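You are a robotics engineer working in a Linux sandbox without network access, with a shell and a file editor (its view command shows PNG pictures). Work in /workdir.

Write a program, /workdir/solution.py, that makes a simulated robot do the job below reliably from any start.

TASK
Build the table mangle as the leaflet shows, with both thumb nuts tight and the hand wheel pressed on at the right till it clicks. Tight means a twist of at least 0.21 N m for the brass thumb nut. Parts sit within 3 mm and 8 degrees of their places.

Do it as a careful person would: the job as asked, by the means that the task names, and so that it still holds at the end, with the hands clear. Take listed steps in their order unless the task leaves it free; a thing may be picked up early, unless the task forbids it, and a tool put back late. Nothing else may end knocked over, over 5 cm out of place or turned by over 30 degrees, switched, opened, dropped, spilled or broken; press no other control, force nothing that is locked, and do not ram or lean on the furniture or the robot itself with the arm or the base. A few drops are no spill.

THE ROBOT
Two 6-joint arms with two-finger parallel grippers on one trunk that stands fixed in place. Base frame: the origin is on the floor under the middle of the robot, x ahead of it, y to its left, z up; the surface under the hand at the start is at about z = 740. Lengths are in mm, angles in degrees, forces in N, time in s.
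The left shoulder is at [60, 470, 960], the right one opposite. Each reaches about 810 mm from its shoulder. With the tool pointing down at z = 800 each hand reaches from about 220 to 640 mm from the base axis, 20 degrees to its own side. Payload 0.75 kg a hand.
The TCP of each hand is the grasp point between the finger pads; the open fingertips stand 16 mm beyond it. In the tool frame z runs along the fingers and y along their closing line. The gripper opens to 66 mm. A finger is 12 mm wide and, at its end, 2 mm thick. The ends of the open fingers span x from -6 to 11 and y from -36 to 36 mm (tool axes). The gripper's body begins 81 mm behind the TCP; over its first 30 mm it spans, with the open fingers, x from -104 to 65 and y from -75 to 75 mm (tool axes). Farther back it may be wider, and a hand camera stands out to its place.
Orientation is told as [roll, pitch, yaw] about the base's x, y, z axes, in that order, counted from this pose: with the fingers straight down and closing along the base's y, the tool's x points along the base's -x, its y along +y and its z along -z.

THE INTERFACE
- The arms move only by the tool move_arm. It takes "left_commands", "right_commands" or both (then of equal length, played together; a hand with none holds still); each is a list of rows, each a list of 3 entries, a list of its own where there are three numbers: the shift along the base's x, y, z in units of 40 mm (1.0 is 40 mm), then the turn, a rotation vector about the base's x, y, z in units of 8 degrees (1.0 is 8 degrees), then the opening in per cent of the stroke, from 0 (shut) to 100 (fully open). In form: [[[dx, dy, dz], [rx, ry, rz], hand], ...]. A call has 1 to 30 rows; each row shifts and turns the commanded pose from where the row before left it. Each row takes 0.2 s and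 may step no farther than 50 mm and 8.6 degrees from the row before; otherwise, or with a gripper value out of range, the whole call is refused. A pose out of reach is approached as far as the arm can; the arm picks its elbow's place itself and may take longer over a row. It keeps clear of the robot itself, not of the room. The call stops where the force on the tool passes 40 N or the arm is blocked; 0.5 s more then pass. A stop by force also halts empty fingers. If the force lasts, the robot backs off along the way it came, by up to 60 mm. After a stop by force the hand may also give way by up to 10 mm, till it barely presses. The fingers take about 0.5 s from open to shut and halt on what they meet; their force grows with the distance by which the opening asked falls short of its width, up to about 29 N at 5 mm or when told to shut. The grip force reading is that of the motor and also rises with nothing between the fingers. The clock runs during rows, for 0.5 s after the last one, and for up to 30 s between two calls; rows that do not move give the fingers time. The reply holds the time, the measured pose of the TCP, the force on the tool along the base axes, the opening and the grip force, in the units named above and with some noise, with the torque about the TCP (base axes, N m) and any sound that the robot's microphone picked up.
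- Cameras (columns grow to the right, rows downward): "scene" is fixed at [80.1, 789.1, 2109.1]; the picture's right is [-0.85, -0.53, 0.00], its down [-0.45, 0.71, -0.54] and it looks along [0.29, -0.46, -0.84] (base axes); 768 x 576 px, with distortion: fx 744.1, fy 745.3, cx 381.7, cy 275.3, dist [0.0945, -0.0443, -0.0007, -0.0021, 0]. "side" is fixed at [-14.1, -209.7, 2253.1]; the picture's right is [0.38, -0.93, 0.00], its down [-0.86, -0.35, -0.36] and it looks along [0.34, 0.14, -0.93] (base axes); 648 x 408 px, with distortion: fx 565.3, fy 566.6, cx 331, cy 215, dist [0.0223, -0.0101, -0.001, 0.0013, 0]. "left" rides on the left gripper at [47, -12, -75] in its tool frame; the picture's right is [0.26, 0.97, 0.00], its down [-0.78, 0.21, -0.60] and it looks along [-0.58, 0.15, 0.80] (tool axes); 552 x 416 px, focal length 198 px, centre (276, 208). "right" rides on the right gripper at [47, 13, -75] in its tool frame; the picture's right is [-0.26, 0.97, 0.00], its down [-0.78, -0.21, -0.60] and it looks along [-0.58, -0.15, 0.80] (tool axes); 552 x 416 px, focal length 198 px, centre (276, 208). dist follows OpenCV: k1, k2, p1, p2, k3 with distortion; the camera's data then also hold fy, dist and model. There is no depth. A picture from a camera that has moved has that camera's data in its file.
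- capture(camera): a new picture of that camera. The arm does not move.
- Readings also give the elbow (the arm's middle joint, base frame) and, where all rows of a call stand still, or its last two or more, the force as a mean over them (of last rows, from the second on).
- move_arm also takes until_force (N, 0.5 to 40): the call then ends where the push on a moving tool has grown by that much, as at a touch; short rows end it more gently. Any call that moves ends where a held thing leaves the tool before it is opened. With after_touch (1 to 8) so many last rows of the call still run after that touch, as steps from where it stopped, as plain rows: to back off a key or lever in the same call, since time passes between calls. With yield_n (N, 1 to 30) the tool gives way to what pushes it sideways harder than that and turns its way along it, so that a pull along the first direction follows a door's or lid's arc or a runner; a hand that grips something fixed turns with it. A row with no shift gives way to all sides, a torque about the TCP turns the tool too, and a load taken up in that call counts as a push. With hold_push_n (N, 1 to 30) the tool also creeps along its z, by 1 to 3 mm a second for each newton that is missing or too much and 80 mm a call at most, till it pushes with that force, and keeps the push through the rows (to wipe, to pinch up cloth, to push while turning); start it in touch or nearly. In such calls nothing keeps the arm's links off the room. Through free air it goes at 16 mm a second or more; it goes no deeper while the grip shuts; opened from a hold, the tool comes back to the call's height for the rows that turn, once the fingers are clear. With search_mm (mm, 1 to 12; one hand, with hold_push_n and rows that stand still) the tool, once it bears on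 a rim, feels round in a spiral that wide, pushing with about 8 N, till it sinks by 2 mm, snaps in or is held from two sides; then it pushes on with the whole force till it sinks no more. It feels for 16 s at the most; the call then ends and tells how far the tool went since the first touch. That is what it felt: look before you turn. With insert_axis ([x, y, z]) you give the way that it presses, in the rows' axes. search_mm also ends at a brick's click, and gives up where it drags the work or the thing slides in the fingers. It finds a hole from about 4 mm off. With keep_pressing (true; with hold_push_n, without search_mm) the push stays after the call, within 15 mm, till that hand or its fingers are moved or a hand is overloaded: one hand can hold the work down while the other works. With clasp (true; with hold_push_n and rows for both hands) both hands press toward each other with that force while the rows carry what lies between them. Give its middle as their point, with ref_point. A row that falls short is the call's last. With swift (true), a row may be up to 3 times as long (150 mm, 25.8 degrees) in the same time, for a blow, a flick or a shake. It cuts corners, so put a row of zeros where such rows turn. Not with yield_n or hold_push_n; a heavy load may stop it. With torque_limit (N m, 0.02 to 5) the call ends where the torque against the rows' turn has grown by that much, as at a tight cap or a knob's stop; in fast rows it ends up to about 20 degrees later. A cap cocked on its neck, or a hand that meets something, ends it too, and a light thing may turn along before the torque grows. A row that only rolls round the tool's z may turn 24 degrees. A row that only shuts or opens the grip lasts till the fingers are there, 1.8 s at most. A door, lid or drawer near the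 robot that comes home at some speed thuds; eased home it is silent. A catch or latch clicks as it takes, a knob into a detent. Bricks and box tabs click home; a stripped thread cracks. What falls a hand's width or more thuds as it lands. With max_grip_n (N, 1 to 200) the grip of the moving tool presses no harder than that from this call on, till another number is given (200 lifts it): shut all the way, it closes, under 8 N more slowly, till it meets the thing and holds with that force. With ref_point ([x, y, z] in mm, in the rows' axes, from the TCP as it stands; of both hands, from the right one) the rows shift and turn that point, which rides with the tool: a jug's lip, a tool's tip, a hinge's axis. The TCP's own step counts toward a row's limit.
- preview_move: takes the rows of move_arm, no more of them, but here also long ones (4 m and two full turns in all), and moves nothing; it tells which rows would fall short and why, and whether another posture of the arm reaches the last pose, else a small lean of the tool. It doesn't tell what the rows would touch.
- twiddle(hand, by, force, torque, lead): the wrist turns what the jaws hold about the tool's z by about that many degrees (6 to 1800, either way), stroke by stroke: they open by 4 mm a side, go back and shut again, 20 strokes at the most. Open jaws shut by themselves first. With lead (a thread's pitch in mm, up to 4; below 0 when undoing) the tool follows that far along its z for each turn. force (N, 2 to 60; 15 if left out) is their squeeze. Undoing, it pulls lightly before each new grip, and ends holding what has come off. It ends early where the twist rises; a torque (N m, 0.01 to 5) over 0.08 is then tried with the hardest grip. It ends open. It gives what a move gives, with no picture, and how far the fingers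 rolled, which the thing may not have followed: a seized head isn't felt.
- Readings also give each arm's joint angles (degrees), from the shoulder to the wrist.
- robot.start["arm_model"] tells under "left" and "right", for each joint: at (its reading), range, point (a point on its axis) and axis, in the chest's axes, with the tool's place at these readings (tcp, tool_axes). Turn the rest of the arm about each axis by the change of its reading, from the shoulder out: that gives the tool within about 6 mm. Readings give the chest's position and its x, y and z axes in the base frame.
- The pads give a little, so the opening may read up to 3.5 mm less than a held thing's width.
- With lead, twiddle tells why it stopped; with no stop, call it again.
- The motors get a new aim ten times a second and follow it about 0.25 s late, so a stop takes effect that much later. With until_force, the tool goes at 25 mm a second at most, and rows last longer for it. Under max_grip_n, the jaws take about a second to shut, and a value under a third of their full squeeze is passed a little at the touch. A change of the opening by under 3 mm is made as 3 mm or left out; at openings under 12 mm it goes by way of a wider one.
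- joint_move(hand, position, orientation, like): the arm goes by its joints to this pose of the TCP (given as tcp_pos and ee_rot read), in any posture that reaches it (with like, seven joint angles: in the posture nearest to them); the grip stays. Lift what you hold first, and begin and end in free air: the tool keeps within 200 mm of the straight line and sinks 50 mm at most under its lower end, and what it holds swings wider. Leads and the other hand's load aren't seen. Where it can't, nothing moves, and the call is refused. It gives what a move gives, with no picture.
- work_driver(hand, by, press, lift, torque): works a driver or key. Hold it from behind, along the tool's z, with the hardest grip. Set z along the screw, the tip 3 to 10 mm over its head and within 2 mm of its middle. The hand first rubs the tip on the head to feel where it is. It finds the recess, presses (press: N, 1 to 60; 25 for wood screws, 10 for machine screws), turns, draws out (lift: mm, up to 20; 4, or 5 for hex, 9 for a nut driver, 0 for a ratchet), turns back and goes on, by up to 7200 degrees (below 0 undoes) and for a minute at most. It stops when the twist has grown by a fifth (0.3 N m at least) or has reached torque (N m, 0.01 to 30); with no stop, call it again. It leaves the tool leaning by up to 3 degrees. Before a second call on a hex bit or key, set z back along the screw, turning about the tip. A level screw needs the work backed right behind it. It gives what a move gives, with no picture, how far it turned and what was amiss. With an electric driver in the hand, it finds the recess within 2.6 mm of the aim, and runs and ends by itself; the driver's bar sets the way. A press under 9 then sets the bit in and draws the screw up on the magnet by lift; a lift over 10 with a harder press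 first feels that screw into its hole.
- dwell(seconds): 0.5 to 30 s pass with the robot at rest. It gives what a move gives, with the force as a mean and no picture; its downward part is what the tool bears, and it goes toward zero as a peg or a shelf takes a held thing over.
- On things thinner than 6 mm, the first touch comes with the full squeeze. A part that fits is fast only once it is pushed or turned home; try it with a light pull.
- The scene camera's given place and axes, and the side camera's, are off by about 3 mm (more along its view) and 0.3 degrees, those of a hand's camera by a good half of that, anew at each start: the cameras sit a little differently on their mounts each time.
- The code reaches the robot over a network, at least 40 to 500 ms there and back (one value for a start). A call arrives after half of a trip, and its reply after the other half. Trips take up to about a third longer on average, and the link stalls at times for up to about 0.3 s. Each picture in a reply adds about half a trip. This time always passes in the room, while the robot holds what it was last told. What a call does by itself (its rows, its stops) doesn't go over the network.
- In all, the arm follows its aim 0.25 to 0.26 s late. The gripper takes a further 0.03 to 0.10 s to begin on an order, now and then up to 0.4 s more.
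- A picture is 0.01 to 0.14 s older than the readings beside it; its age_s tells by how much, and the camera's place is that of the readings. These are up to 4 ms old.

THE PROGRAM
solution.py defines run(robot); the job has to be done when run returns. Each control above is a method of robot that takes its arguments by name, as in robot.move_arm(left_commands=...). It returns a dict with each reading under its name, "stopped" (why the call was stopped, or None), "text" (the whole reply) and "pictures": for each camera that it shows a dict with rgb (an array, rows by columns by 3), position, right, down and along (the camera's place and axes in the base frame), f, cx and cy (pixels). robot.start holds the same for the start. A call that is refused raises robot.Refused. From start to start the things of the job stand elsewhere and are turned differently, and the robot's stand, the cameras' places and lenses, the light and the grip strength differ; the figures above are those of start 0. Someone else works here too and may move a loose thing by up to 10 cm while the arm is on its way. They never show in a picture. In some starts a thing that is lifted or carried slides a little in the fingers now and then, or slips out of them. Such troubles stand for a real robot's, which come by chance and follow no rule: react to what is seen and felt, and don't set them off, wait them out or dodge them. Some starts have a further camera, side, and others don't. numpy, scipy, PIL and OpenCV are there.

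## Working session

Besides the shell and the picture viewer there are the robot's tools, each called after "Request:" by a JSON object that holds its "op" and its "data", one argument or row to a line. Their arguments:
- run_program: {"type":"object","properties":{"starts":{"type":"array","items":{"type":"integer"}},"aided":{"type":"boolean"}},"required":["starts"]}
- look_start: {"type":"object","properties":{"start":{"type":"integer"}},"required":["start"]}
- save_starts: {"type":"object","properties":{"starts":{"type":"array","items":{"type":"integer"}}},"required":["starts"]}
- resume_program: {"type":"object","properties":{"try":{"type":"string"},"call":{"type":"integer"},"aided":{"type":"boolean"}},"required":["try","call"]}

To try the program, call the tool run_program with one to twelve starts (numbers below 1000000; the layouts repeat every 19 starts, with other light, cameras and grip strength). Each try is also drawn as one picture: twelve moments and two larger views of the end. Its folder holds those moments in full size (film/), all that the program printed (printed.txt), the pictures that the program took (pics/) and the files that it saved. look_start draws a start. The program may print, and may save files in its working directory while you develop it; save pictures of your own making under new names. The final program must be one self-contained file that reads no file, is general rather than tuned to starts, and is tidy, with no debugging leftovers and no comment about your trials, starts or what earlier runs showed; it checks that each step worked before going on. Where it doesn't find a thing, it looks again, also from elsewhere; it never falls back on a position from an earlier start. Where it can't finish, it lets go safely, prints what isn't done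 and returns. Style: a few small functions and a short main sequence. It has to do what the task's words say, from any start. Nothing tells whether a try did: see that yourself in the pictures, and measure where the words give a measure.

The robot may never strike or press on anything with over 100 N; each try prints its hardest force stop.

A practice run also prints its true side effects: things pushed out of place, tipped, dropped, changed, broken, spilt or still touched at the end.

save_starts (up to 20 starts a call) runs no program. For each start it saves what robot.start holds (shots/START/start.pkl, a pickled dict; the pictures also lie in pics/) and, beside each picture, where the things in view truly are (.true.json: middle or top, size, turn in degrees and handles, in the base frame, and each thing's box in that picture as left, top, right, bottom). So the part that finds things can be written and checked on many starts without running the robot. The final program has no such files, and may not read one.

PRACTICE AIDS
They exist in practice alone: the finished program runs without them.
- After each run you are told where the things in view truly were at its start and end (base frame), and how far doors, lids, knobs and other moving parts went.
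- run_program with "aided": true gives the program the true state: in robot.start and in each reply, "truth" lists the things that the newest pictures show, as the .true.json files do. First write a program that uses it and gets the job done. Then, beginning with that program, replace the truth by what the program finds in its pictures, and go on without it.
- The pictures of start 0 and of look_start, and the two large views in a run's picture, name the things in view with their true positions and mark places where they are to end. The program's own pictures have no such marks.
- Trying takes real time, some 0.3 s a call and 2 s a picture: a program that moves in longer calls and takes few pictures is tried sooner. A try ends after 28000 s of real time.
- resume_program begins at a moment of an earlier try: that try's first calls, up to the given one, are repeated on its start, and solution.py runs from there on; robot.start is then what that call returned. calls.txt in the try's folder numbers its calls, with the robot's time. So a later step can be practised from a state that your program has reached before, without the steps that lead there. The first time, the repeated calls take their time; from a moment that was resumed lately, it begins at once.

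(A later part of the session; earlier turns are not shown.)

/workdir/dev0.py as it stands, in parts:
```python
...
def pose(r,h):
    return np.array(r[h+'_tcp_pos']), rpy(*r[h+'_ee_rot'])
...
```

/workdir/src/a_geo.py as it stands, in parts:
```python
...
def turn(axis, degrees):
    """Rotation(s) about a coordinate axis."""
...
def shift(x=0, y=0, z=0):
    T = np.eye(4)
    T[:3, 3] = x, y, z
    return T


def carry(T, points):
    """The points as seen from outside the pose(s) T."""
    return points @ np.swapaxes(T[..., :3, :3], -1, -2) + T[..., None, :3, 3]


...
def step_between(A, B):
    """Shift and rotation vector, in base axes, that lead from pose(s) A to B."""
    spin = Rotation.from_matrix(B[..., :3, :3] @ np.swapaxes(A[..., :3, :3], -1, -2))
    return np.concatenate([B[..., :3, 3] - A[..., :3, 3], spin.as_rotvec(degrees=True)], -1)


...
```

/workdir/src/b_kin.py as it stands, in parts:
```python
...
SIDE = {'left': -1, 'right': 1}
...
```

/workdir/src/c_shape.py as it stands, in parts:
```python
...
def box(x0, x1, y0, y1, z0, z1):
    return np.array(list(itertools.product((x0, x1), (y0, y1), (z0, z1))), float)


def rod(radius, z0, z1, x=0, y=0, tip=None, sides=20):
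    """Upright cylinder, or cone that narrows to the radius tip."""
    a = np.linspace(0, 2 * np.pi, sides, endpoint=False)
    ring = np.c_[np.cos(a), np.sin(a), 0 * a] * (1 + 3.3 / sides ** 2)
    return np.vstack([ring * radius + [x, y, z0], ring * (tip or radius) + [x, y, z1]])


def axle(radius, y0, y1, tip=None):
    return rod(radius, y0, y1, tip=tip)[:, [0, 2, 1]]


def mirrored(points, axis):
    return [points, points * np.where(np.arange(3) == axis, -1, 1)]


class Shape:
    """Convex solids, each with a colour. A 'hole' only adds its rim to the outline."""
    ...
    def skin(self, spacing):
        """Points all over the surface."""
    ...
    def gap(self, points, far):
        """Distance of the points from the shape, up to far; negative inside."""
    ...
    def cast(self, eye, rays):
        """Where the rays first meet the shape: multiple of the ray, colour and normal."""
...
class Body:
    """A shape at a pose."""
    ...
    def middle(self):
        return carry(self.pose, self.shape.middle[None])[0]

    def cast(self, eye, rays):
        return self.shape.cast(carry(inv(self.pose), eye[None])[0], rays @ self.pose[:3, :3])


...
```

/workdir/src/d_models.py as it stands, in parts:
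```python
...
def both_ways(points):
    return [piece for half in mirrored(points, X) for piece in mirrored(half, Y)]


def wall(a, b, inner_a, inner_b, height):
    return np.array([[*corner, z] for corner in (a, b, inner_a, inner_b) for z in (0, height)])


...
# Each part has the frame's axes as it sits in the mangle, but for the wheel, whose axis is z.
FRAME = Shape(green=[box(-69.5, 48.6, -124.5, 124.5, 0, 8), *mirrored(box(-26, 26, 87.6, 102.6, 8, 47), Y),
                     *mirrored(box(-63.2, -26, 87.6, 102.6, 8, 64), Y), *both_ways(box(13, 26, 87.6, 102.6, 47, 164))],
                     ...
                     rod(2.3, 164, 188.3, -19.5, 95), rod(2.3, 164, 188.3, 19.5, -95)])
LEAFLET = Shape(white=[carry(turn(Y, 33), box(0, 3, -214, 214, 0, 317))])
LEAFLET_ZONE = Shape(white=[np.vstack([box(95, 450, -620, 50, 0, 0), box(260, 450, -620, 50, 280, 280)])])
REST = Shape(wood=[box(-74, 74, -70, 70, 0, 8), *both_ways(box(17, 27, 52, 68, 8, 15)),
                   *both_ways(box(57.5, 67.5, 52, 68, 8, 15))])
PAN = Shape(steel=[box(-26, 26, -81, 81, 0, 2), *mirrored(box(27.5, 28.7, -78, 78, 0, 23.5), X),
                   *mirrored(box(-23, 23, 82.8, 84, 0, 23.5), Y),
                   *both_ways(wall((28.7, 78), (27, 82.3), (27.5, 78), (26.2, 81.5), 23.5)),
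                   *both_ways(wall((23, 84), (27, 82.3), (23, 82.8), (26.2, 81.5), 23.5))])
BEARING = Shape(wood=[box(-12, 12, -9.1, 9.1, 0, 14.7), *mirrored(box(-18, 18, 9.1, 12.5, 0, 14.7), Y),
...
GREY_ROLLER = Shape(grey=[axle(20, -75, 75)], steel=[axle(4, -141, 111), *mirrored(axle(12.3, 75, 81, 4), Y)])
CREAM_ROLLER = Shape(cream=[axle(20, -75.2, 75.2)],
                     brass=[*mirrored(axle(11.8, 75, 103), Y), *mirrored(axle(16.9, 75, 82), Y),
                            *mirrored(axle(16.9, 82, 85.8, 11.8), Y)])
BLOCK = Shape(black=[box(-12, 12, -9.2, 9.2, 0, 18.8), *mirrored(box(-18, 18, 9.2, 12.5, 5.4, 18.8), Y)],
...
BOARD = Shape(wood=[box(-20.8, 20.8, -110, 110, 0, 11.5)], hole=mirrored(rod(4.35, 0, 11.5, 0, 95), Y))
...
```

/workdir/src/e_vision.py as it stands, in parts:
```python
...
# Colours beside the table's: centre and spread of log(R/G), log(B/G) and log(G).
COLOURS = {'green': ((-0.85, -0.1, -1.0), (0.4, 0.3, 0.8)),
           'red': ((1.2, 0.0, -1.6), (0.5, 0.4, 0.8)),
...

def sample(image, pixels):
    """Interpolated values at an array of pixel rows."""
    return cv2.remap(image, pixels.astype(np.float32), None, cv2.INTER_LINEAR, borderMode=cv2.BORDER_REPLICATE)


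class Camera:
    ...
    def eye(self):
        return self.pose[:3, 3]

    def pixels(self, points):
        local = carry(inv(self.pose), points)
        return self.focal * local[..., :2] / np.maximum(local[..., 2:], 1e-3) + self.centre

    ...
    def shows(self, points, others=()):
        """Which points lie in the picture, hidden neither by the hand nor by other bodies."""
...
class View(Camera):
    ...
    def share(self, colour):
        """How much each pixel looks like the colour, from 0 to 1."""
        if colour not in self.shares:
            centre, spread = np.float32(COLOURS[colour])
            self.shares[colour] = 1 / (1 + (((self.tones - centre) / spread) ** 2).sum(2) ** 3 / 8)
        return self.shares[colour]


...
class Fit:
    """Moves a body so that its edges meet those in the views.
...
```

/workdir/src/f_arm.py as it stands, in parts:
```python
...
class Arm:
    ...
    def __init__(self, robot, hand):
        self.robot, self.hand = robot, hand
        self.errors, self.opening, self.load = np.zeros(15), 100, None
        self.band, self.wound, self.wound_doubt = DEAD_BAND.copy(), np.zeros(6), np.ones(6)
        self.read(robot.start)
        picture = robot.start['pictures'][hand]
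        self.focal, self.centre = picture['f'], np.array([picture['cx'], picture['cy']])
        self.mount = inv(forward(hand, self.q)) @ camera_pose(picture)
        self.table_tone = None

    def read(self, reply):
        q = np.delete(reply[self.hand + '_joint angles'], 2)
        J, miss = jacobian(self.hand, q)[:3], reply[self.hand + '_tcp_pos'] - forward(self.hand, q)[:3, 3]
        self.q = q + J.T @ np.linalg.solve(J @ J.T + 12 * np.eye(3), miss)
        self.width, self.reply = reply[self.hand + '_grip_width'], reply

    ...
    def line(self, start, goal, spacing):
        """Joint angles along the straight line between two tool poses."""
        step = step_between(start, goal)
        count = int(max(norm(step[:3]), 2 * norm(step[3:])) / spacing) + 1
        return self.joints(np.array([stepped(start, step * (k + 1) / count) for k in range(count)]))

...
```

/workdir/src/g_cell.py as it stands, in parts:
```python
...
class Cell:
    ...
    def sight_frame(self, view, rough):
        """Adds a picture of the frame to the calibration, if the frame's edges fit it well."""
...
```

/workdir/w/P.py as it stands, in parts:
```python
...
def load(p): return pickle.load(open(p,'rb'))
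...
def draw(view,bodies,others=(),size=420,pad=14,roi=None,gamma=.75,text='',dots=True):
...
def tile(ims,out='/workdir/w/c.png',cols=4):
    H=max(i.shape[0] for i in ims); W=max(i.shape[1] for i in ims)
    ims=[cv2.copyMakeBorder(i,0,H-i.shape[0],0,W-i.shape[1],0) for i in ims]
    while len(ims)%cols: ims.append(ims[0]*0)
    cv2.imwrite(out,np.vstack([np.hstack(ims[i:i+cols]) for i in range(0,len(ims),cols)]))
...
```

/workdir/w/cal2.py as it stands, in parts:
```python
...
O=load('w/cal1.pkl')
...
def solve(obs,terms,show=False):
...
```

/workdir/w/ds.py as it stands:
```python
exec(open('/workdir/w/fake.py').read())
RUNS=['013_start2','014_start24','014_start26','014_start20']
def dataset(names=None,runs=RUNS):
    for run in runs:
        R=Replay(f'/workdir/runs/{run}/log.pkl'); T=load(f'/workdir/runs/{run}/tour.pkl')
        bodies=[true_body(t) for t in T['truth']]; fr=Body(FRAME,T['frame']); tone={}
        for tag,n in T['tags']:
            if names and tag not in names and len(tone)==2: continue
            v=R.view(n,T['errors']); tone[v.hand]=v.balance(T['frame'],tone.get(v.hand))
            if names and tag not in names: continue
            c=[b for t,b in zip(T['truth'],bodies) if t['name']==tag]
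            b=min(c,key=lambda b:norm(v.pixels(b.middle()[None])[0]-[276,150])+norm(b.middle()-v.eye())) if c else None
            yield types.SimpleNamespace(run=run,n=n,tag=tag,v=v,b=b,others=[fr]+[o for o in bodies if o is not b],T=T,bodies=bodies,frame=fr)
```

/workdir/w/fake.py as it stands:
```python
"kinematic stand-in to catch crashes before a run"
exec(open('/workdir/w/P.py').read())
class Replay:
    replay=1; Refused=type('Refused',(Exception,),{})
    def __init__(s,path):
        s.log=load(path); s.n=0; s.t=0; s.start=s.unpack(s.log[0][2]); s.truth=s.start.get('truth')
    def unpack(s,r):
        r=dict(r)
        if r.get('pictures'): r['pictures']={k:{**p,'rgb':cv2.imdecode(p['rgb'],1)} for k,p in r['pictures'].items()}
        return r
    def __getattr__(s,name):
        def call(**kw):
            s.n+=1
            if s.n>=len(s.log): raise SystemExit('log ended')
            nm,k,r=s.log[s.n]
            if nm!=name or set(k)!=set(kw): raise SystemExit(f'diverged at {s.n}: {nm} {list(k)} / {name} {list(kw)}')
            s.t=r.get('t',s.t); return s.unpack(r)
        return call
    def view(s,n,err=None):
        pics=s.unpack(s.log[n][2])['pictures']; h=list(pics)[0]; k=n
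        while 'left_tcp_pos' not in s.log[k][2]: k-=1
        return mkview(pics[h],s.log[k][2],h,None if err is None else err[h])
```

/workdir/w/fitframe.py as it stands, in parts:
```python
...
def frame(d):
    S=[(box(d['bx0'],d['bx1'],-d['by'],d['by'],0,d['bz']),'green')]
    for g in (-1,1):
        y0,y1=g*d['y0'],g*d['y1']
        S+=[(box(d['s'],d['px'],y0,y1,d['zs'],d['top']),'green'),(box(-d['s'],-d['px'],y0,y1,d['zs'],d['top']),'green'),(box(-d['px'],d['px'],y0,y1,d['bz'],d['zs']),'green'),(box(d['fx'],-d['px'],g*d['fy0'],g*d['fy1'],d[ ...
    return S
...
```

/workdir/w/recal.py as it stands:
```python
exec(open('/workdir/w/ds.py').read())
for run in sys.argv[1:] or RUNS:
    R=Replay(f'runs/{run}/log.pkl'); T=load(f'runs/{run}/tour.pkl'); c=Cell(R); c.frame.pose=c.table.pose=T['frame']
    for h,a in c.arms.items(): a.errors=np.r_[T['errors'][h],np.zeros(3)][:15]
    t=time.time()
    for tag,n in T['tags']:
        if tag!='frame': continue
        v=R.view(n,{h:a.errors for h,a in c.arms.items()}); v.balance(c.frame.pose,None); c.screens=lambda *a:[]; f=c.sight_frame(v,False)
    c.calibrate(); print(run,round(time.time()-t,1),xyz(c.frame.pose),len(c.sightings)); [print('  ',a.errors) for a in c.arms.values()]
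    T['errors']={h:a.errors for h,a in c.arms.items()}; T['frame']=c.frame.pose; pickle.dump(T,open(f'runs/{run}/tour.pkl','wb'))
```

View /workdir/w/c.png

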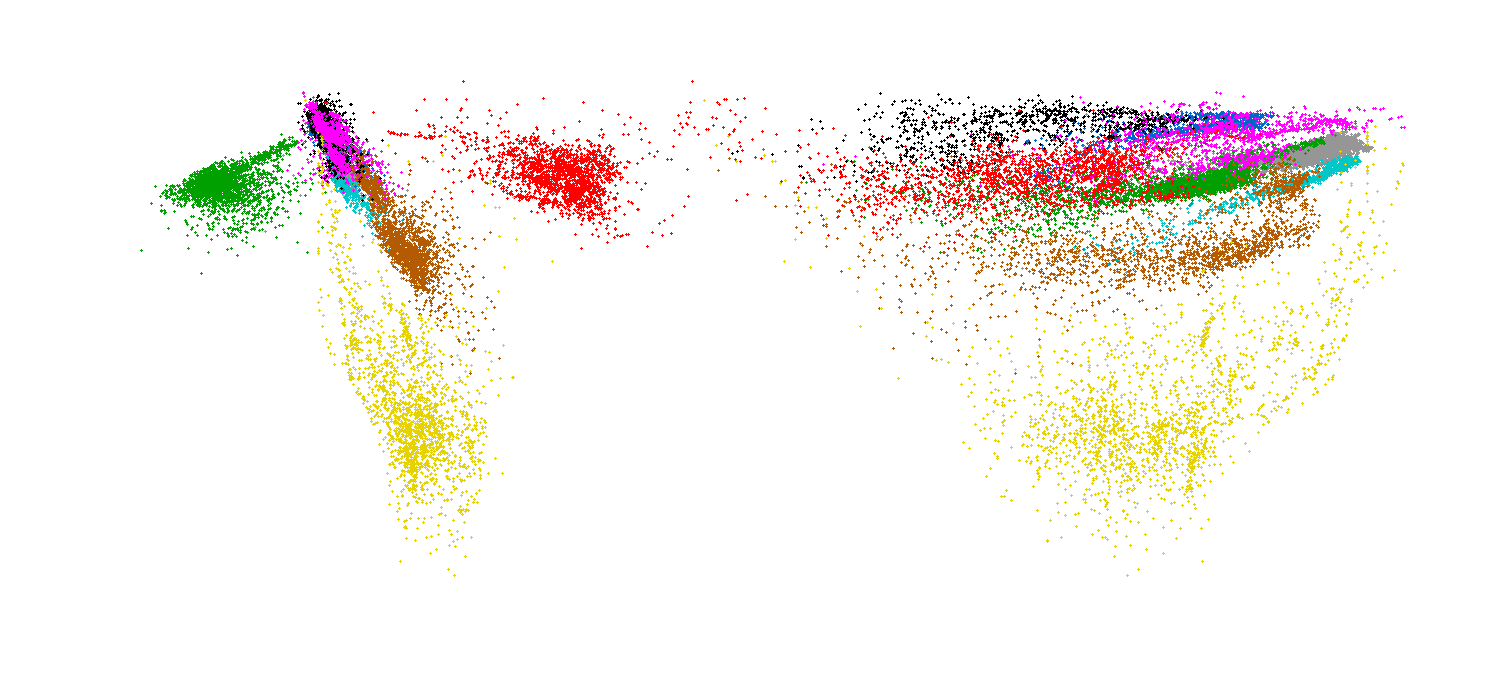

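```bash
cd /workdir; python - <<'EOF'
src=open('w/cal2.py').read().split("if __name__")[0]
exec(src)
for dz in (0,1,2,3,4):
    tot=[]
    for run,obs in O.items():
        for h in SIDE:
            ob=[dict(o,true=o['true']@shift(z=dz)) if o['mid'] is None else o for o in obs if o['h']==h]
            c,p=solve(ob,['sh','g']); tot.append([c,p['sh'][2],*p['g'][1:5]])
    print(dz,np.sum(tot,0)[0].round(1),np.mean(tot,0)[1:])
EOF
python - <<'EOF'
exec(open('/workdir/w/ds.py').read())
ims=[]
D=[d for d in dataset(['frame'],RUNS[:1]+RUNS[3:])]
D.sort(key=lambda d:(d.v.eye()[2]-740)/norm(d.v.eye()-d.frame.middle()))
for d in D[:4]:
    f=Fit(d.frame,[d.v],[],np.array([3,3,3,1,1,1]),(4,3,2),pivot=d.v.pose)
    c=carry(f.pose,box(-69.5,48.6,-124.5,124.5,4,4)); c=c[norm(c-d.v.eye(),axis=1).argmin()]; u=d.v.pixels(c[None])[0].astype(int)
    ims.append(draw(d.v,[f.body],roi=(max(u[0]-30,0),max(u[1]-30,0),u[0]+30,u[1]+30),gamma=.5,size=400))
tile(ims)
EOF
```

```text
0 336.0 [-0.22 -0.04  0.16  0.28 -0.02]
1 272.2 [-0.09 -0.02  0.11  0.23 -0.  ]
2 233.8 [-0.   -0.01  0.05  0.16  0.03]
3 224.7 [ 0.09 -0.   -0.    0.1   0.05]
4 243.8 [ 0.21  0.01 -0.06  0.04  0.08]
```

View /workdir/w/c.png

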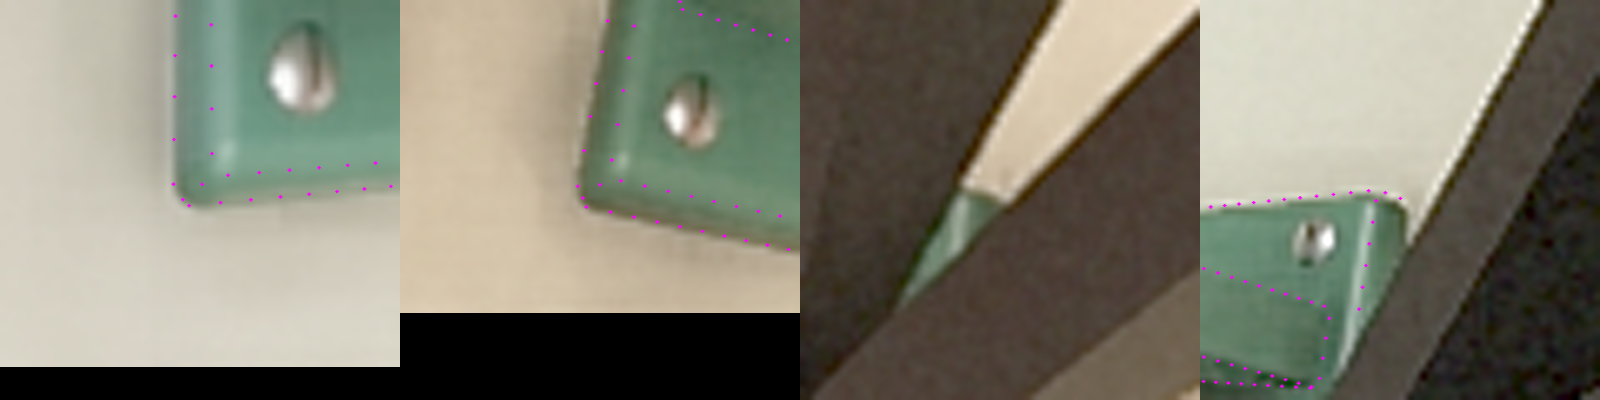

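```bash
cd /workdir; python - <<'EOF'
s=open('src/d_models.py').read()
a=s.index("FRAME = Shape("); b=s.index("LEAFLET = ")
s=s[:a]+'''FRAME = Shape(green=[box(-69.5, 48.6, -124.5, 124.5, 2, 10), *mirrored(box(-26, 26, 87.6, 102.6, 10, 49), Y),
                     *mirrored(box(-63.2, -26, 87.6, 102.6, 10, 66), Y), *both_ways(box(13, 26, 87.6, 102.6, 49, 166))],
              steel=[*mirrored(rod(3.4, 66, 83, -52, 95, 2.5), Y),
                     rod(2.3, 166, 190.3, -19.5, 95), rod(2.3, 166, 190.3, 19.5, -95)])
'''+s[b:]
s=s.replace("CREAM_ROLLER = Shape(cream=[axle(20, -75.2, 75.2)],\n                     brass=[*mirrored(axle(11.8, 75, 103), Y), *mirrored(axle(16.9, 75, 82), Y),\n                            *mirrored(axle(16.9, 82, 85.8, 11.8), Y)])",
"CREAM_ROLLER = Shape(brass=[*mirrored(axle(11.8, 75, 103), Y), *mirrored(axle(16.9, 75, 82), Y),\n                            *mirrored(axle(16.9, 82, 85.8, 11.8), Y)], cream=[axle(20, -75.2, 75.2)])")
open('src/d_models.py','w').write(s)
s=open('src/e_vision.py').read()
a=s.index("COLOURS = "); b=s.index("def sample")
s=s[:a]+'''COLOURS = {'green': ((-0.52, -0.16, -1.0), (0.22, 0.2, 1.0)),
           'red': ((1.1, -0.13, -1.7), (0.5, 0.35, 1.5)),
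           'wood': ((0.37, -0.46, -1.1), (0.19, 0.24, 1.3)),
           'brass': ((0.36, -1.22, -0.8), (0.38, 0.4, 1.3)),
           'black': ((-0.02, 0.1, -1.8), (0.15, 0.18, 0.75)),
           'grey': ((-0.05, 0.13, -0.9), (0.1, 0.09, 0.55)),
           'tin': ((0.0, 0.14, -0.6), (0.14, 0.08, 0.8))}


'''+s[b:]
s+='''

def plan_view(shape, rest):
    """Points on top of the resting shape that have its main colour, and points around it."""
    body, corners = Body(shape, rest), carry(rest, shape.corners)
    low, high = corners.min(0), corners.max(0)
    spacing, margin = np.prod((high - low)[:2]) ** 0.5 / 8, 0.3 * high[2] + 2
    axes = [np.arange(a - margin - spacing, b + margin + 2 * spacing, spacing) for a, b in zip(low[:2], high[:2])]
    grid = np.array(list(itertools.product(*[a - a.mean() + m for a, m in zip(axes, (low + high) / 2)], [0])))
    eye = np.array([0, 0, 1e5])
    depth, colour, _ = body.cast(eye, grid - eye)
    distance = norm(grid[:, None] - grid[colour != ''], axis=2).min(1)
    inside = colour == shape.colours[0]
    ring = grid[(distance > margin + spacing / 2) & (distance <= margin + 1.5 * spacing)]
    return eye + depth[inside, None] * (grid[inside] - eye), ring + [0, 0, high[2] / 2]


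def spot(view, shape, rest, area, others):
    """Poses on the table at which the resting shape would cover its colour best, with that measure."""
    share, (inside, ring) = view.share(shape.colours[0]), plan_view(shape, rest)
    anchor = inside[norm(inside - inside.mean(0), axis=1).argmin()]
    places = area(max(3, shape.radius / 14)) + [0, 0, anchor[2]]
    places = places[sample(share, view.pixels(places))[..., 0:].reshape(places.shape[:2]) > 0.4]
    places = places[view.shows(places, others)]
    for body in others:
        places = places[body.shape.gap(carry(inv(body.pose), places), 10) > 6]
    if not len(places):
        return []
    turns = turn(Z, np.arange(0, 360, 15 if shape.radius < 70 else 7.5)) @ shift(*-anchor)
    scores = np.array([sample(share, view.pixels(places[:, None] + carry(T, inside))).mean(1)
                       - sample(share, view.pixels(places[:, None] + carry(T, ring))).mean(1) for T in turns])
    found = []
    while len(found) < 3 and scores.max() > 0.25:
        k, i = np.unravel_index(scores.argmax(), scores.shape)
        found.append((scores[k, i], shift(*places[i]) @ turns[k] @ rest))
        scores[:, norm(places - places[i], axis=1) < shape.radius] = 0
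    return found
'''
s=s.replace("[..., 0:].reshape(places.shape[:2])","")
open('src/e_vision.py','w').write(s)
s=open('src/d_models.py').read()
s=s.replace("PAN = Shape(steel=[box(-26, 26, -81, 81, 0, 2), *mirrored(box(27.5, 28.7, -78, 78, 0, 23.5), X),\n                   *mirrored(box(-23, 23, 82.8, 84, 0, 23.5), Y),\n                   *both_ways(wall((28.7, 78), (27, 82.3), (27.5, 78), (26.2, 81.5), 23.5)),\n                   *both_ways","PAN = Shape(tin=[box(-26, 26, -81, 81, 0, 2), *mirrored(box(27.5, 28.7, -78, 78, 0, 23.5), X),\n                 *mirrored(box(-23, 23, 82.8, 84, 0, 23.5), Y),\n                 *both_ways(wall((28.7, 78), (27, 82.3), (27.5, 78), (26.2, 81.5), 23.5)),\n                 *both_ways")
open('src/d_models.py','w').write(s)
s=open('w/recal.py').read()
s=s.replace("f=c.sight_frame(v,False)","f=c.sight_frame(v,sum(x.hand==v.hand for x,_,_ in c.sightings)<3)").replace("c.frame.pose=c.table.pose=T['frame']","c.frame.pose=c.table.pose=shift(*np.round(T['frame'][:2,3]/50-[.8,0])*50+[40,0],740)")
s=s.replace("np.r_[T['errors'][h],np.zeros(3)][:15]","np.zeros(15)")
open('w/recal.py','w').write(s)
EOF
python w/recal.py
cat > w/sp.py <<'EOF'
exec(open('/workdir/w/ds.py').read())
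def rest_of(S,R=np.eye(4)): return shift(z=-carry(R,S.skin(5))[:,2].min())@R
ims=[]
for run in RUNS:
    D=list(dataset(['over'],[run])); d=D[0]; T=d.T
    def area(step):
        g=np.stack(np.meshgrid(np.arange(-270,260,step),np.arange(-620,560,step),[0.]),-1)[:,:,0]; return carry(T['frame'],g)
    cream=[b for t,b in zip(T['truth'],d.bodies) if t['name']=='cream roller'][0]; rest=Body(REST,cream.pose@shift(42.2,0,-28))
    print(run)
    for name,S in [*SH.items(),('rest',REST)]:
        mine=[b for t,b in zip(T['truth'],d.bodies) if t['name']==name] or [rest]
        others=[d.frame,Body(LEAFLET_ZONE,T['frame'])]+([b for b in d.bodies+[rest] if b not in mine and b.shape.radius>60 and (S.radius<60 or S is BOARD and b is rest)])
        out=[]; t=time.time()
        for e in D:
            for sc,P in spot(e.v,S,shift(z=8 if 'roller' in name else 0)@rest_of(S),area,others):
                f=Fit(Body(S,P),[e.v],others,np.array([6,6,2,.5,.5,10]),(5,3,2,2),pivot=shift(*Body(S,P).middle()))
                b=min(mine,key=lambda b:norm(b.middle()-f.body.middle())); err=norm(b.middle()-f.body.middle()); dy=(step_between(b.pose,f.pose)[5]+90)%180-90
                vis=e.v.shows(carry(f.pose,S.skin(10)),others).mean()
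                out.append(f'{"*" if err>9 else ""}{sc:.2f}/{f.score:.2f}/v{vis:.1f}:{err:.0f},{dy:.0f}')
        print(f'  {name:16s}{time.time()-t:.1f}s',' '.join(out))
    ims+=[cv2.rotate(np.uint8(e.v.rgb[:280,:,::-1]),cv2.ROTATE_180) for e in D]
tile([cv2.resize(i,None,fx=.8,fy=.8,interpolation=cv2.INTER_AREA) for i in ims])
EOF
python w/sp.py
```

```text
013_start2 5.0 [591.44  95.29 740.04   0.     0.    -0.36] 17
   [ 0.4   0.1  -0.08  0.34 -1.31  1.18 -0.32  0.18  0.15 -0.02 -0.02 -0.01 -0.06  0.1  -0.38]
   [ 0.21  0.17 -0.19 -1.9   1.22  3.41  0.13  0.74 -2.66 -0.06  0.15  0.11  0.06 -0.1   0.29]
014_start24 4.4 [641.26 101.47 740.43   0.     0.     0.23] 16
   [ 1.4   0.64 -1.07 -4.52  1.33  2.69 -0.12 -0.9  -1.47 -0.04  0.04  0.03 -0.06 -1.4  -1.09]
   [ 1.05  0.14 -0.08 -2.75 -0.62  2.82 -0.71 -1.79 -2.45  0.06 -0.02  0.    0.06  1.4   0.08]
014_start26 4.7 [590.15 101.98 740.65   0.     0.     0.35] 17
   [-0.11  0.01 -0.26 -0.21  0.79  5.73 -0.94 -0.12 -2.86  0.02  0.07  0.06  0.16 -0.05 -1.  ]
   [ 0.42  0.35 -0.69 -0.59  0.    7.19  1.84  0.01 -3.45 -0.17  0.18  0.11 -0.16  0.05 -0.44]
014_start20 4.5 [590.53 146.74 739.97   0.     0.    -0.35] 17
   [ 0.76 -0.01  0.11 -1.37 -0.89  5.02 -1.15 -0.01 -0.82 -0.08  0.    0.01 -0.16 -1.14 -0.37]
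   [ 0.18  0.12  0.06 -1.74  0.56 -0.53 -0.03  0.15  0.8  -0.26  0.11  0.08  0.16  1.14  0.44]
013_start2
  drip pan        1.2s *0.71/0.40/v0.9:762,-10 *0.46/0.29/v0.5:855,-5 *0.43/0.10/v0.6:283,-8 0.62/0.60/v0.9:6,-0 *0.45/0.16/v0.9:84,6 *0.40/0.20/v1.0:209,7 *0.42/0.28/v0.6:25,16 *0.73/0.19/v0.9:709,-9
  wooden bearing  0.5s 0.83/0.75/v1.0:4,-1 *0.62/0.43/v0.8:252,-3 *0.52/0.46/v0.7:272,-86 *0.84/0.42/v1.0:16,-88 *0.29/0.26/v1.0:306,64 0.90/0.76/v1.0:4,-0 0.77/0.39/v1.0:3,-84 *0.50/0.22/v0.9:119,25 0.84/0.32/v1.0:4,-90 *0.71/0.55/v0.8:257,-4 *0.69/0.46/v0.6:356,6
  pressure block  0.4s 0.71/0.78/v1.0:4,-3 0.63/0.75/v1.0:4,-1 *0.30/0.27/v1.0:72,-10 0.75/0.69/v1.0:4,0 0.74/0.63/v1.0:4,-1 *0.27/0.21/v1.0:254,-30 0.62/0.78/v1.0:4,-0 0.57/0.52/v1.0:4,86 *0.33/0.25/v1.0:229,-67 *0.29/0.29/v1.0:131,-25
  rubber buffer   0.3s 0.77/0.79/v1.0:4,-37 0.76/0.80/v1.0:4,72 *0.55/0.28/v0.8:196,22 0.85/0.79/v1.0:4,35 0.84/0.79/v1.0:5,22 *0.56/0.45/v0.5:228,-80 0.86/0.84/v1.0:3,71 0.80/0.84/v1.0:3,-38 *0.40/0.21/v1.0:20,-68
  grey roller     0.3s *0.87/0.66/v0.9:23,-1 *0.25/0.29/v0.9:679,8 *0.44/0.49/v0.9:706,11 *0.47/0.28/v0.7:685,25 0.76/0.57/v0.8:7,-1
  cream roller    0.3s *0.50/0.21/v1.0:554,63 *0.47/0.19/v0.8:43,27 *0.48/0.11/v1.0:764,23 *0.49/0.26/v0.7:670,31 0.66/0.70/v1.0:6,-1 0.62/0.74/v1.0:6,-1
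  top bar         0.2s 0.64/0.73/v0.5:6,0 0.73/0.80/v1.0:6,-0 *0.31/0.25/v1.0:108,0 0.74/0.81/v1.0:6,0 *0.33/0.33/v1.0:101,0
  feed board      0.2s *0.36/0.24/v0.8:245,-15 0.90/0.90/v1.0:4,-1 *0.42/0.34/v1.0:114,-0 *0.26/0.26/v0.6:112,3 0.64/0.69/v0.8:6,-1
  brass thumb nut 0.2s 0.77/0.59/v1.0:4,8 0.71/0.83/v1.0:4,-76 *0.52/0.55/v0.7:514,42 0.69/0.63/v1.0:5,-56 0.67/0.81/v1.0:5,51 0.82/0.85/v1.0:2,-26 0.73/0.84/v1.0:1,50 *0.63/0.25/v0.3:517,29 *0.60/0.00/v0.3:701,15
  hand wheel      0.2s 0.93/0.75/v1.0:4,-1 0.93/0.62/v1.0:5,38 *0.27/0.08/v1.0:241,84
  rest            0.3s *0.39/0.24/v1.0:19,88 *0.32/0.21/v1.0:270,-34 *0.26/0.18/v0.8:282,-79 0.43/0.43/v1.0:1,89
014_start24
  drip pan        1.1s 0.47/0.54/v1.0:3,1 *0.28/0.06/v0.7:83,-38 *0.26/0.00/v0.6:302,20 0.48/0.48/v1.0:1,-2 *0.29/0.27/v1.0:85,11 *0.28/0.24/v1.0:185,-2 *0.57/0.38/v0.4:16,2 *0.32/0.18/v0.6:704,12 *0.96/0.21/v1.0:733,9 *0.39/0.15/v1.0:661,12
  wooden bearing  0.4s 0.76/0.35/v0.5:4,8 *0.39/0.30/v1.0:462,-79 *0.34/0.25/v1.0:383,-67 *0.86/0.30/v1.0:13,77 *0.81/0.36/v1.0:17,-75 *0.42/0.33/v1.0:13,2 0.91/0.48/v1.0:6,85 0.86/0.68/v1.0:2,-1 *0.76/0.54/v0.5:168,46 0.89/0.62/v1.0:3,-3 0.86/0.67/v1.0:2,-2 *0.72/0.47/v0.7:235,-37
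  pressure block  0.3s 0.86/0.55/v1.0:1,3 0.77/0.73/v1.0:1,1 *0.59/0.36/v0.8:317,28 0.85/0.43/v1.0:6,87 0.82/0.42/v1.0:3,-0 *0.34/0.39/v1.0:306,-69 0.85/0.63/v1.0:2,0 0.77/0.57/v1.0:3,-1 *0.26/0.31/v0.1:210,-2 *0.32/0.42/v0.4:441,73 *0.30/0.27/v1.0:514,-31
  rubber buffer   0.2s 0.85/0.65/v1.0:2,-16 0.83/0.71/v1.0:2,40 *0.60/0.34/v0.7:230,65 0.82/0.68/v1.0:0,55 0.80/0.57/v1.0:1,-22 *0.54/0.21/v0.9:241,-41 0.90/0.74/v1.0:3,80 0.87/0.78/v1.0:2,-0
  grey roller     0.2s *0.40/0.29/v1.0:683,6 *0.28/0.17/v1.0:924,75 *0.40/0.12/v1.0:710,-3 *0.45/0.10/v0.6:637,-2 *0.27/0.33/v0.7:95,-16 *0.90/0.59/v1.0:31,-0
  cream roller    0.2s *0.40/0.24/v1.0:694,-73 *0.48/0.19/v1.0:535,38 *0.47/0.50/v0.1:12,7 *0.47/0.16/v0.4:705,7 0.81/0.68/v1.0:2,0 0.56/0.69/v1.0:1,0
  top bar         0.2s 0.72/0.71/v1.0:1,-0 *0.34/0.14/v1.0:104,-18 0.73/0.80/v1.0:2,0 *0.32/0.31/v1.0:107,-1
  feed board      0.2s *0.35/0.06/v0.5:251,-28 *0.34/0.21/v0.6:220,-49 0.89/0.84/v1.0:1,0 *0.42/0.48/v0.7:108,0 0.81/0.61/v1.0:2,1 *0.33/0.21/v1.0:108,1 *0.26/0.23/v0.7:237,16
  brass thumb nut 0.1s 0.58/0.57/v1.0:1,71 0.54/0.50/v1.0:4,-37 0.58/0.63/v1.0:2,53 0.54/0.67/v1.0:2,62 0.72/0.77/v1.0:5,-54 0.68/0.72/v0.8:7,-82 *0.27/0.33/v1.0:21,-44
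  hand wheel      0.1s 0.88/0.48/v1.0:2,72 0.91/0.49/v1.0:1,-58
  rest            0.2s *0.32/0.19/v1.0:249,-50 *0.45/0.24/v1.0:25,-0 *0.31/0.20/v0.8:242,-54
014_start26
  drip pan        1.0s *0.83/0.32/v1.0:741,-31 *0.42/0.23/v0.7:833,-22 *0.34/0.32/v0.9:649,-28 0.47/0.41/v1.0:6,1 *0.91/0.25/v1.0:744,-26 *0.59/0.36/v0.4:26,4 *0.30/0.26/v0.6:650,-72 *0.96/0.27/v1.0:716,-28 *0.41/0.24/v0.6:625,-22
  wooden bearing  0.5s *0.69/0.46/v0.8:319,0 *0.54/0.47/v0.6:352,6 *0.53/0.46/v0.7:369,80 *0.80/0.34/v0.9:13,-70 0.90/0.38/v1.0:5,-87 0.86/0.75/v1.0:1,1 *0.69/0.41/v0.6:322,61 *0.76/0.32/v0.6:333,-84 *0.71/0.41/v0.6:390,-13 *0.71/0.40/v0.8:272,-75
  pressure block  0.4s 0.82/0.65/v0.9:1,2 0.79/0.76/v1.0:1,0 *0.38/0.72/v0.2:236,-56 0.88/0.73/v1.0:1,-0 0.82/0.67/v1.0:2,-0 *0.40/0.39/v0.9:344,-36 0.81/0.75/v1.0:2,-1 0.77/0.69/v1.0:2,-2 *0.46/0.24/v0.4:217,-34 *0.38/0.33/v0.6:530,-47 *0.32/0.30/v1.0:256,-28 *0.32/0.22/v1.0:167,-37
  rubber buffer   0.2s 0.84/0.83/v1.0:1,-10 0.83/0.82/v1.0:2,67 *0.56/0.51/v0.7:211,38 0.89/0.81/v1.0:1,-20 0.88/0.84/v1.0:1,-35 *0.55/0.31/v0.8:199,-20 0.82/0.82/v1.0:3,9 *0.42/0.16/v1.0:24,-21 *0.32/0.25/v0.5:23,42
  grey roller     0.2s *0.90/0.77/v1.0:30,1 *0.35/0.16/v1.0:661,14 *0.29/0.19/v0.8:649,16 *0.42/0.14/v1.0:717,25 *0.26/0.02/v0.5:390,-13 *0.80/0.64/v0.9:29,1 *0.54/0.18/v0.6:614,27 0.89/0.69/v1.0:2,0 *0.30/0.29/v0.8:469,87
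  cream roller    0.2s *0.49/0.22/v0.9:436,15 *0.48/0.36/v0.6:587,-45 *0.44/0.40/v0.9:52,-30 *0.50/0.22/v1.0:540,90 *0.48/0.27/v0.9:557,22 *0.50/0.30/v0.7:589,-32 *0.48/0.45/v0.4:31,17 0.80/0.73/v1.0:2,1 *0.64/0.40/v1.0:9,8
  top bar         0.2s *0.61/0.42/v0.4:13,13 *0.36/0.26/v0.8:67,-1 0.67/0.82/v1.0:2,1 *0.31/0.09/v0.7:98,46
  feed board      0.2s *0.38/0.21/v0.7:390,-24 *0.30/0.10/v0.6:251,-13 0.85/0.81/v0.8:2,1 *0.46/0.19/v1.0:116,-4 *0.54/0.67/v0.8:18,1 *0.34/0.37/v0.8:89,-1 *0.29/0.16/v0.7:308,-17
  brass thumb nut 0.1s 0.71/0.72/v1.0:2,35 0.66/0.82/v1.0:3,-73 0.70/0.80/v1.0:2,33 0.64/0.80/v1.0:2,-89 0.76/0.76/v1.0:5,-52
  hand wheel      0.1s 0.91/0.64/v1.0:3,-57 0.90/0.66/v1.0:2,54
  rest            0.2s *0.35/0.40/v0.5:26,89 *0.37/0.47/v0.7:20,25 *0.31/0.14/v1.0:365,72 0.43/0.31/v1.0:6,1
014_start20
  drip pan        1.4s 0.42/0.35/v1.0:7,1 *0.32/0.30/v0.4:392,-73 *0.27/0.20/v1.0:80,8 0.45/0.48/v1.0:2,1 *0.30/0.12/v0.9:184,73 *0.30/0.11/v0.7:365,57 *0.93/0.34/v1.0:720,43 *0.33/0.14/v1.0:664,43 *0.86/0.33/v0.9:705,46 *0.33/0.13/v1.0:639,34
  wooden bearing  0.4s *0.29/0.24/v1.0:356,-42 0.84/0.35/v0.5:5,-81 *0.37/0.30/v0.5:359,15 0.77/0.74/v1.0:4,-0 *0.68/0.49/v0.6:216,78 *0.68/0.52/v0.7:292,-71 0.80/0.36/v1.0:7,-84 0.79/0.76/v1.0:3,0 *0.72/0.41/v0.6:285,19
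  pressure block  0.4s 0.73/0.69/v1.0:2,0 *0.40/0.06/v0.3:15,-61 *0.35/0.16/v1.0:241,-21 *0.86/0.41/v1.0:9,-90 0.83/0.62/v1.0:2,-0 *0.29/0.06/v0.3:189,-23 0.72/0.81/v1.0:3,-1 0.66/0.83/v1.0:3,1 *0.37/0.31/v1.0:146,-21 0.72/0.70/v1.0:3,-1 *0.46/0.18/v1.0:185,-41 *0.31/0.30/v1.0:466,-33
  rubber buffer   0.2s 0.80/0.73/v1.0:2,27 0.76/0.72/v1.0:2,-49 *0.55/0.34/v0.9:171,-18 0.84/0.79/v1.0:2,28 0.83/0.84/v1.0:2,-68 *0.51/0.36/v0.9:186,27 0.84/0.86/v1.0:2,-47 0.82/0.85/v1.0:2,-64 *0.42/0.30/v0.4:174,76
  grey roller     0.2s *0.34/0.10/v1.0:709,-20 *0.28/0.17/v0.5:788,-47 *0.32/0.24/v1.0:708,-51 *0.83/0.57/v1.0:22,-2 *0.38/0.04/v0.6:542,-57 *0.27/0.17/v0.7:345,8 0.82/0.70/v0.9:6,-1 *0.40/0.18/v1.0:449,84
  cream roller    0.2s *0.50/0.27/v0.8:444,-49 *0.50/0.13/v1.0:693,-43 0.64/0.61/v1.0:5,-1 0.61/0.60/v1.0:5,-1 *0.49/0.36/v0.4:524,51 0.58/0.71/v1.0:4,-1 0.57/0.75/v1.0:4,-1
  top bar         0.1s 0.74/0.89/v1.0:4,0 *0.31/0.16/v1.0:109,-8
  feed board      0.1s *0.33/0.13/v0.5:239,-9 *0.26/0.19/v0.7:243,10 0.61/0.82/v0.7:4,-0 *0.27/0.33/v1.0:162,-3 *0.25/0.20/v0.7:232,27
  brass thumb nut 0.1s 0.69/0.77/v1.0:3,-51 0.65/0.75/v1.0:3,49 0.70/0.76/v1.0:3,26 0.86/0.77/v1.0:3,27 *0.32/0.30/v0.3:452,-19
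  hand wheel      0.2s 0.88/0.68/v1.0:4,88 0.86/0.68/v1.0:4,-33 *0.30/0.08/v0.5:50,-17
  rest            0.1s 0.37/0.38/v1.0:6,89 0.42/0.42/v1.0:4,-1
```

View /workdir/w/c.png

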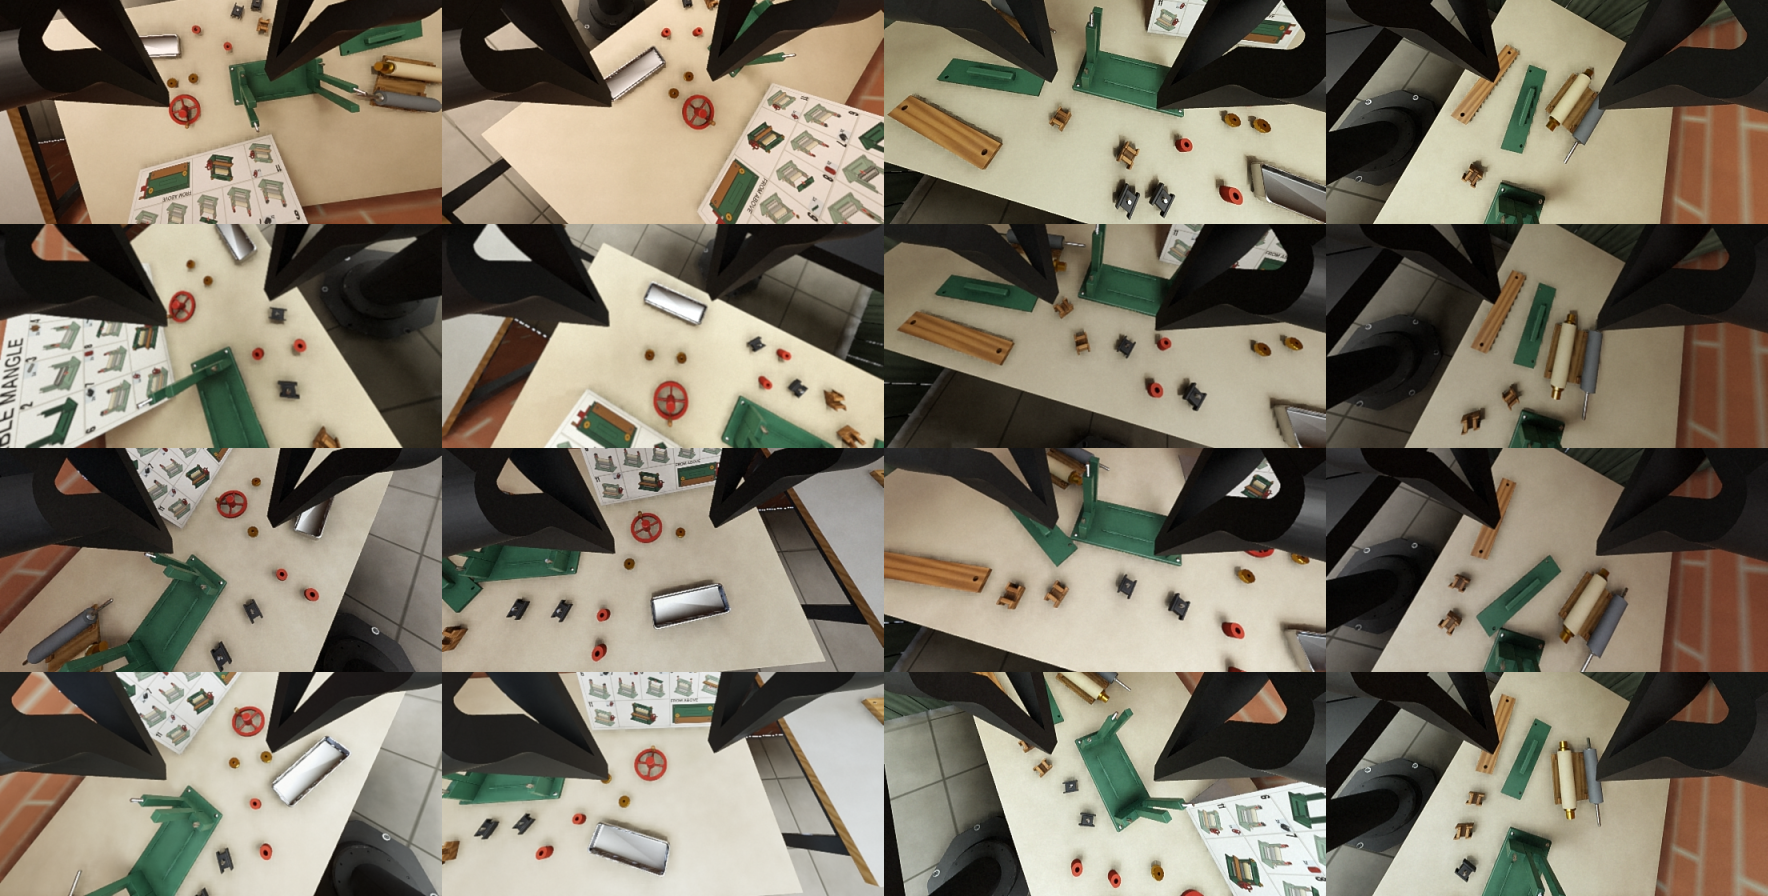

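```bash
cd /workdir
python - <<'EOF'
exec(open('/workdir/w/ds.py').read())
# table edges relative to the frame
ims=[]
for run in RUNS:
    D=list(dataset(['over'],[run])); T=D[0].T
    g=np.stack(np.meshgrid(np.arange(750,-750,-2.),np.arange(-200,-320,-1.)),-1); P=carry(T['frame'],np.dstack([g[...,1],g[...,0],0*g[...,0]]))
    for e in D[1:3]:
        im=np.uint8(sample(e.v.rgb,e.v.pixels(P)))[...,::-1].copy()
        for x in (250,260,270,280): cv2.line(im,(0,x-200),(20,x-200),(0,0,255)); cv2.line(im,(365,x-200),(385,x-200),(0,0,255))
        ims.append(im)
tile(ims,cols=2)
EOF
cat > w/layouts.py <<'EOF'
import json,glob,pickle
L={}
for s in range(19):
    seen={}
    for f in glob.glob(f'/workdir/shots/{s}/**/*.true.json',recursive=True):
        d=json.load(open(f))
        for t in (d if isinstance(d,list) else d.get('things',[])): seen[(t['name'],*t['centre'])]=t
    L[s]=list(seen.values()); print(s,len(L[s]),end='; ')
pickle.dump(L,open('/workdir/w/layouts.pkl','wb'))
EOF
python w/layouts.py
```

```text
0 14; 1 14; 2 14; 3 14; 4 14; 5 14; 6 14; 7 14; 8 14; 9 14; 10 14; 11 14; 12 14; 13 14; 14 14; 15 14; 16 14; 17 14; 18 14; 
```

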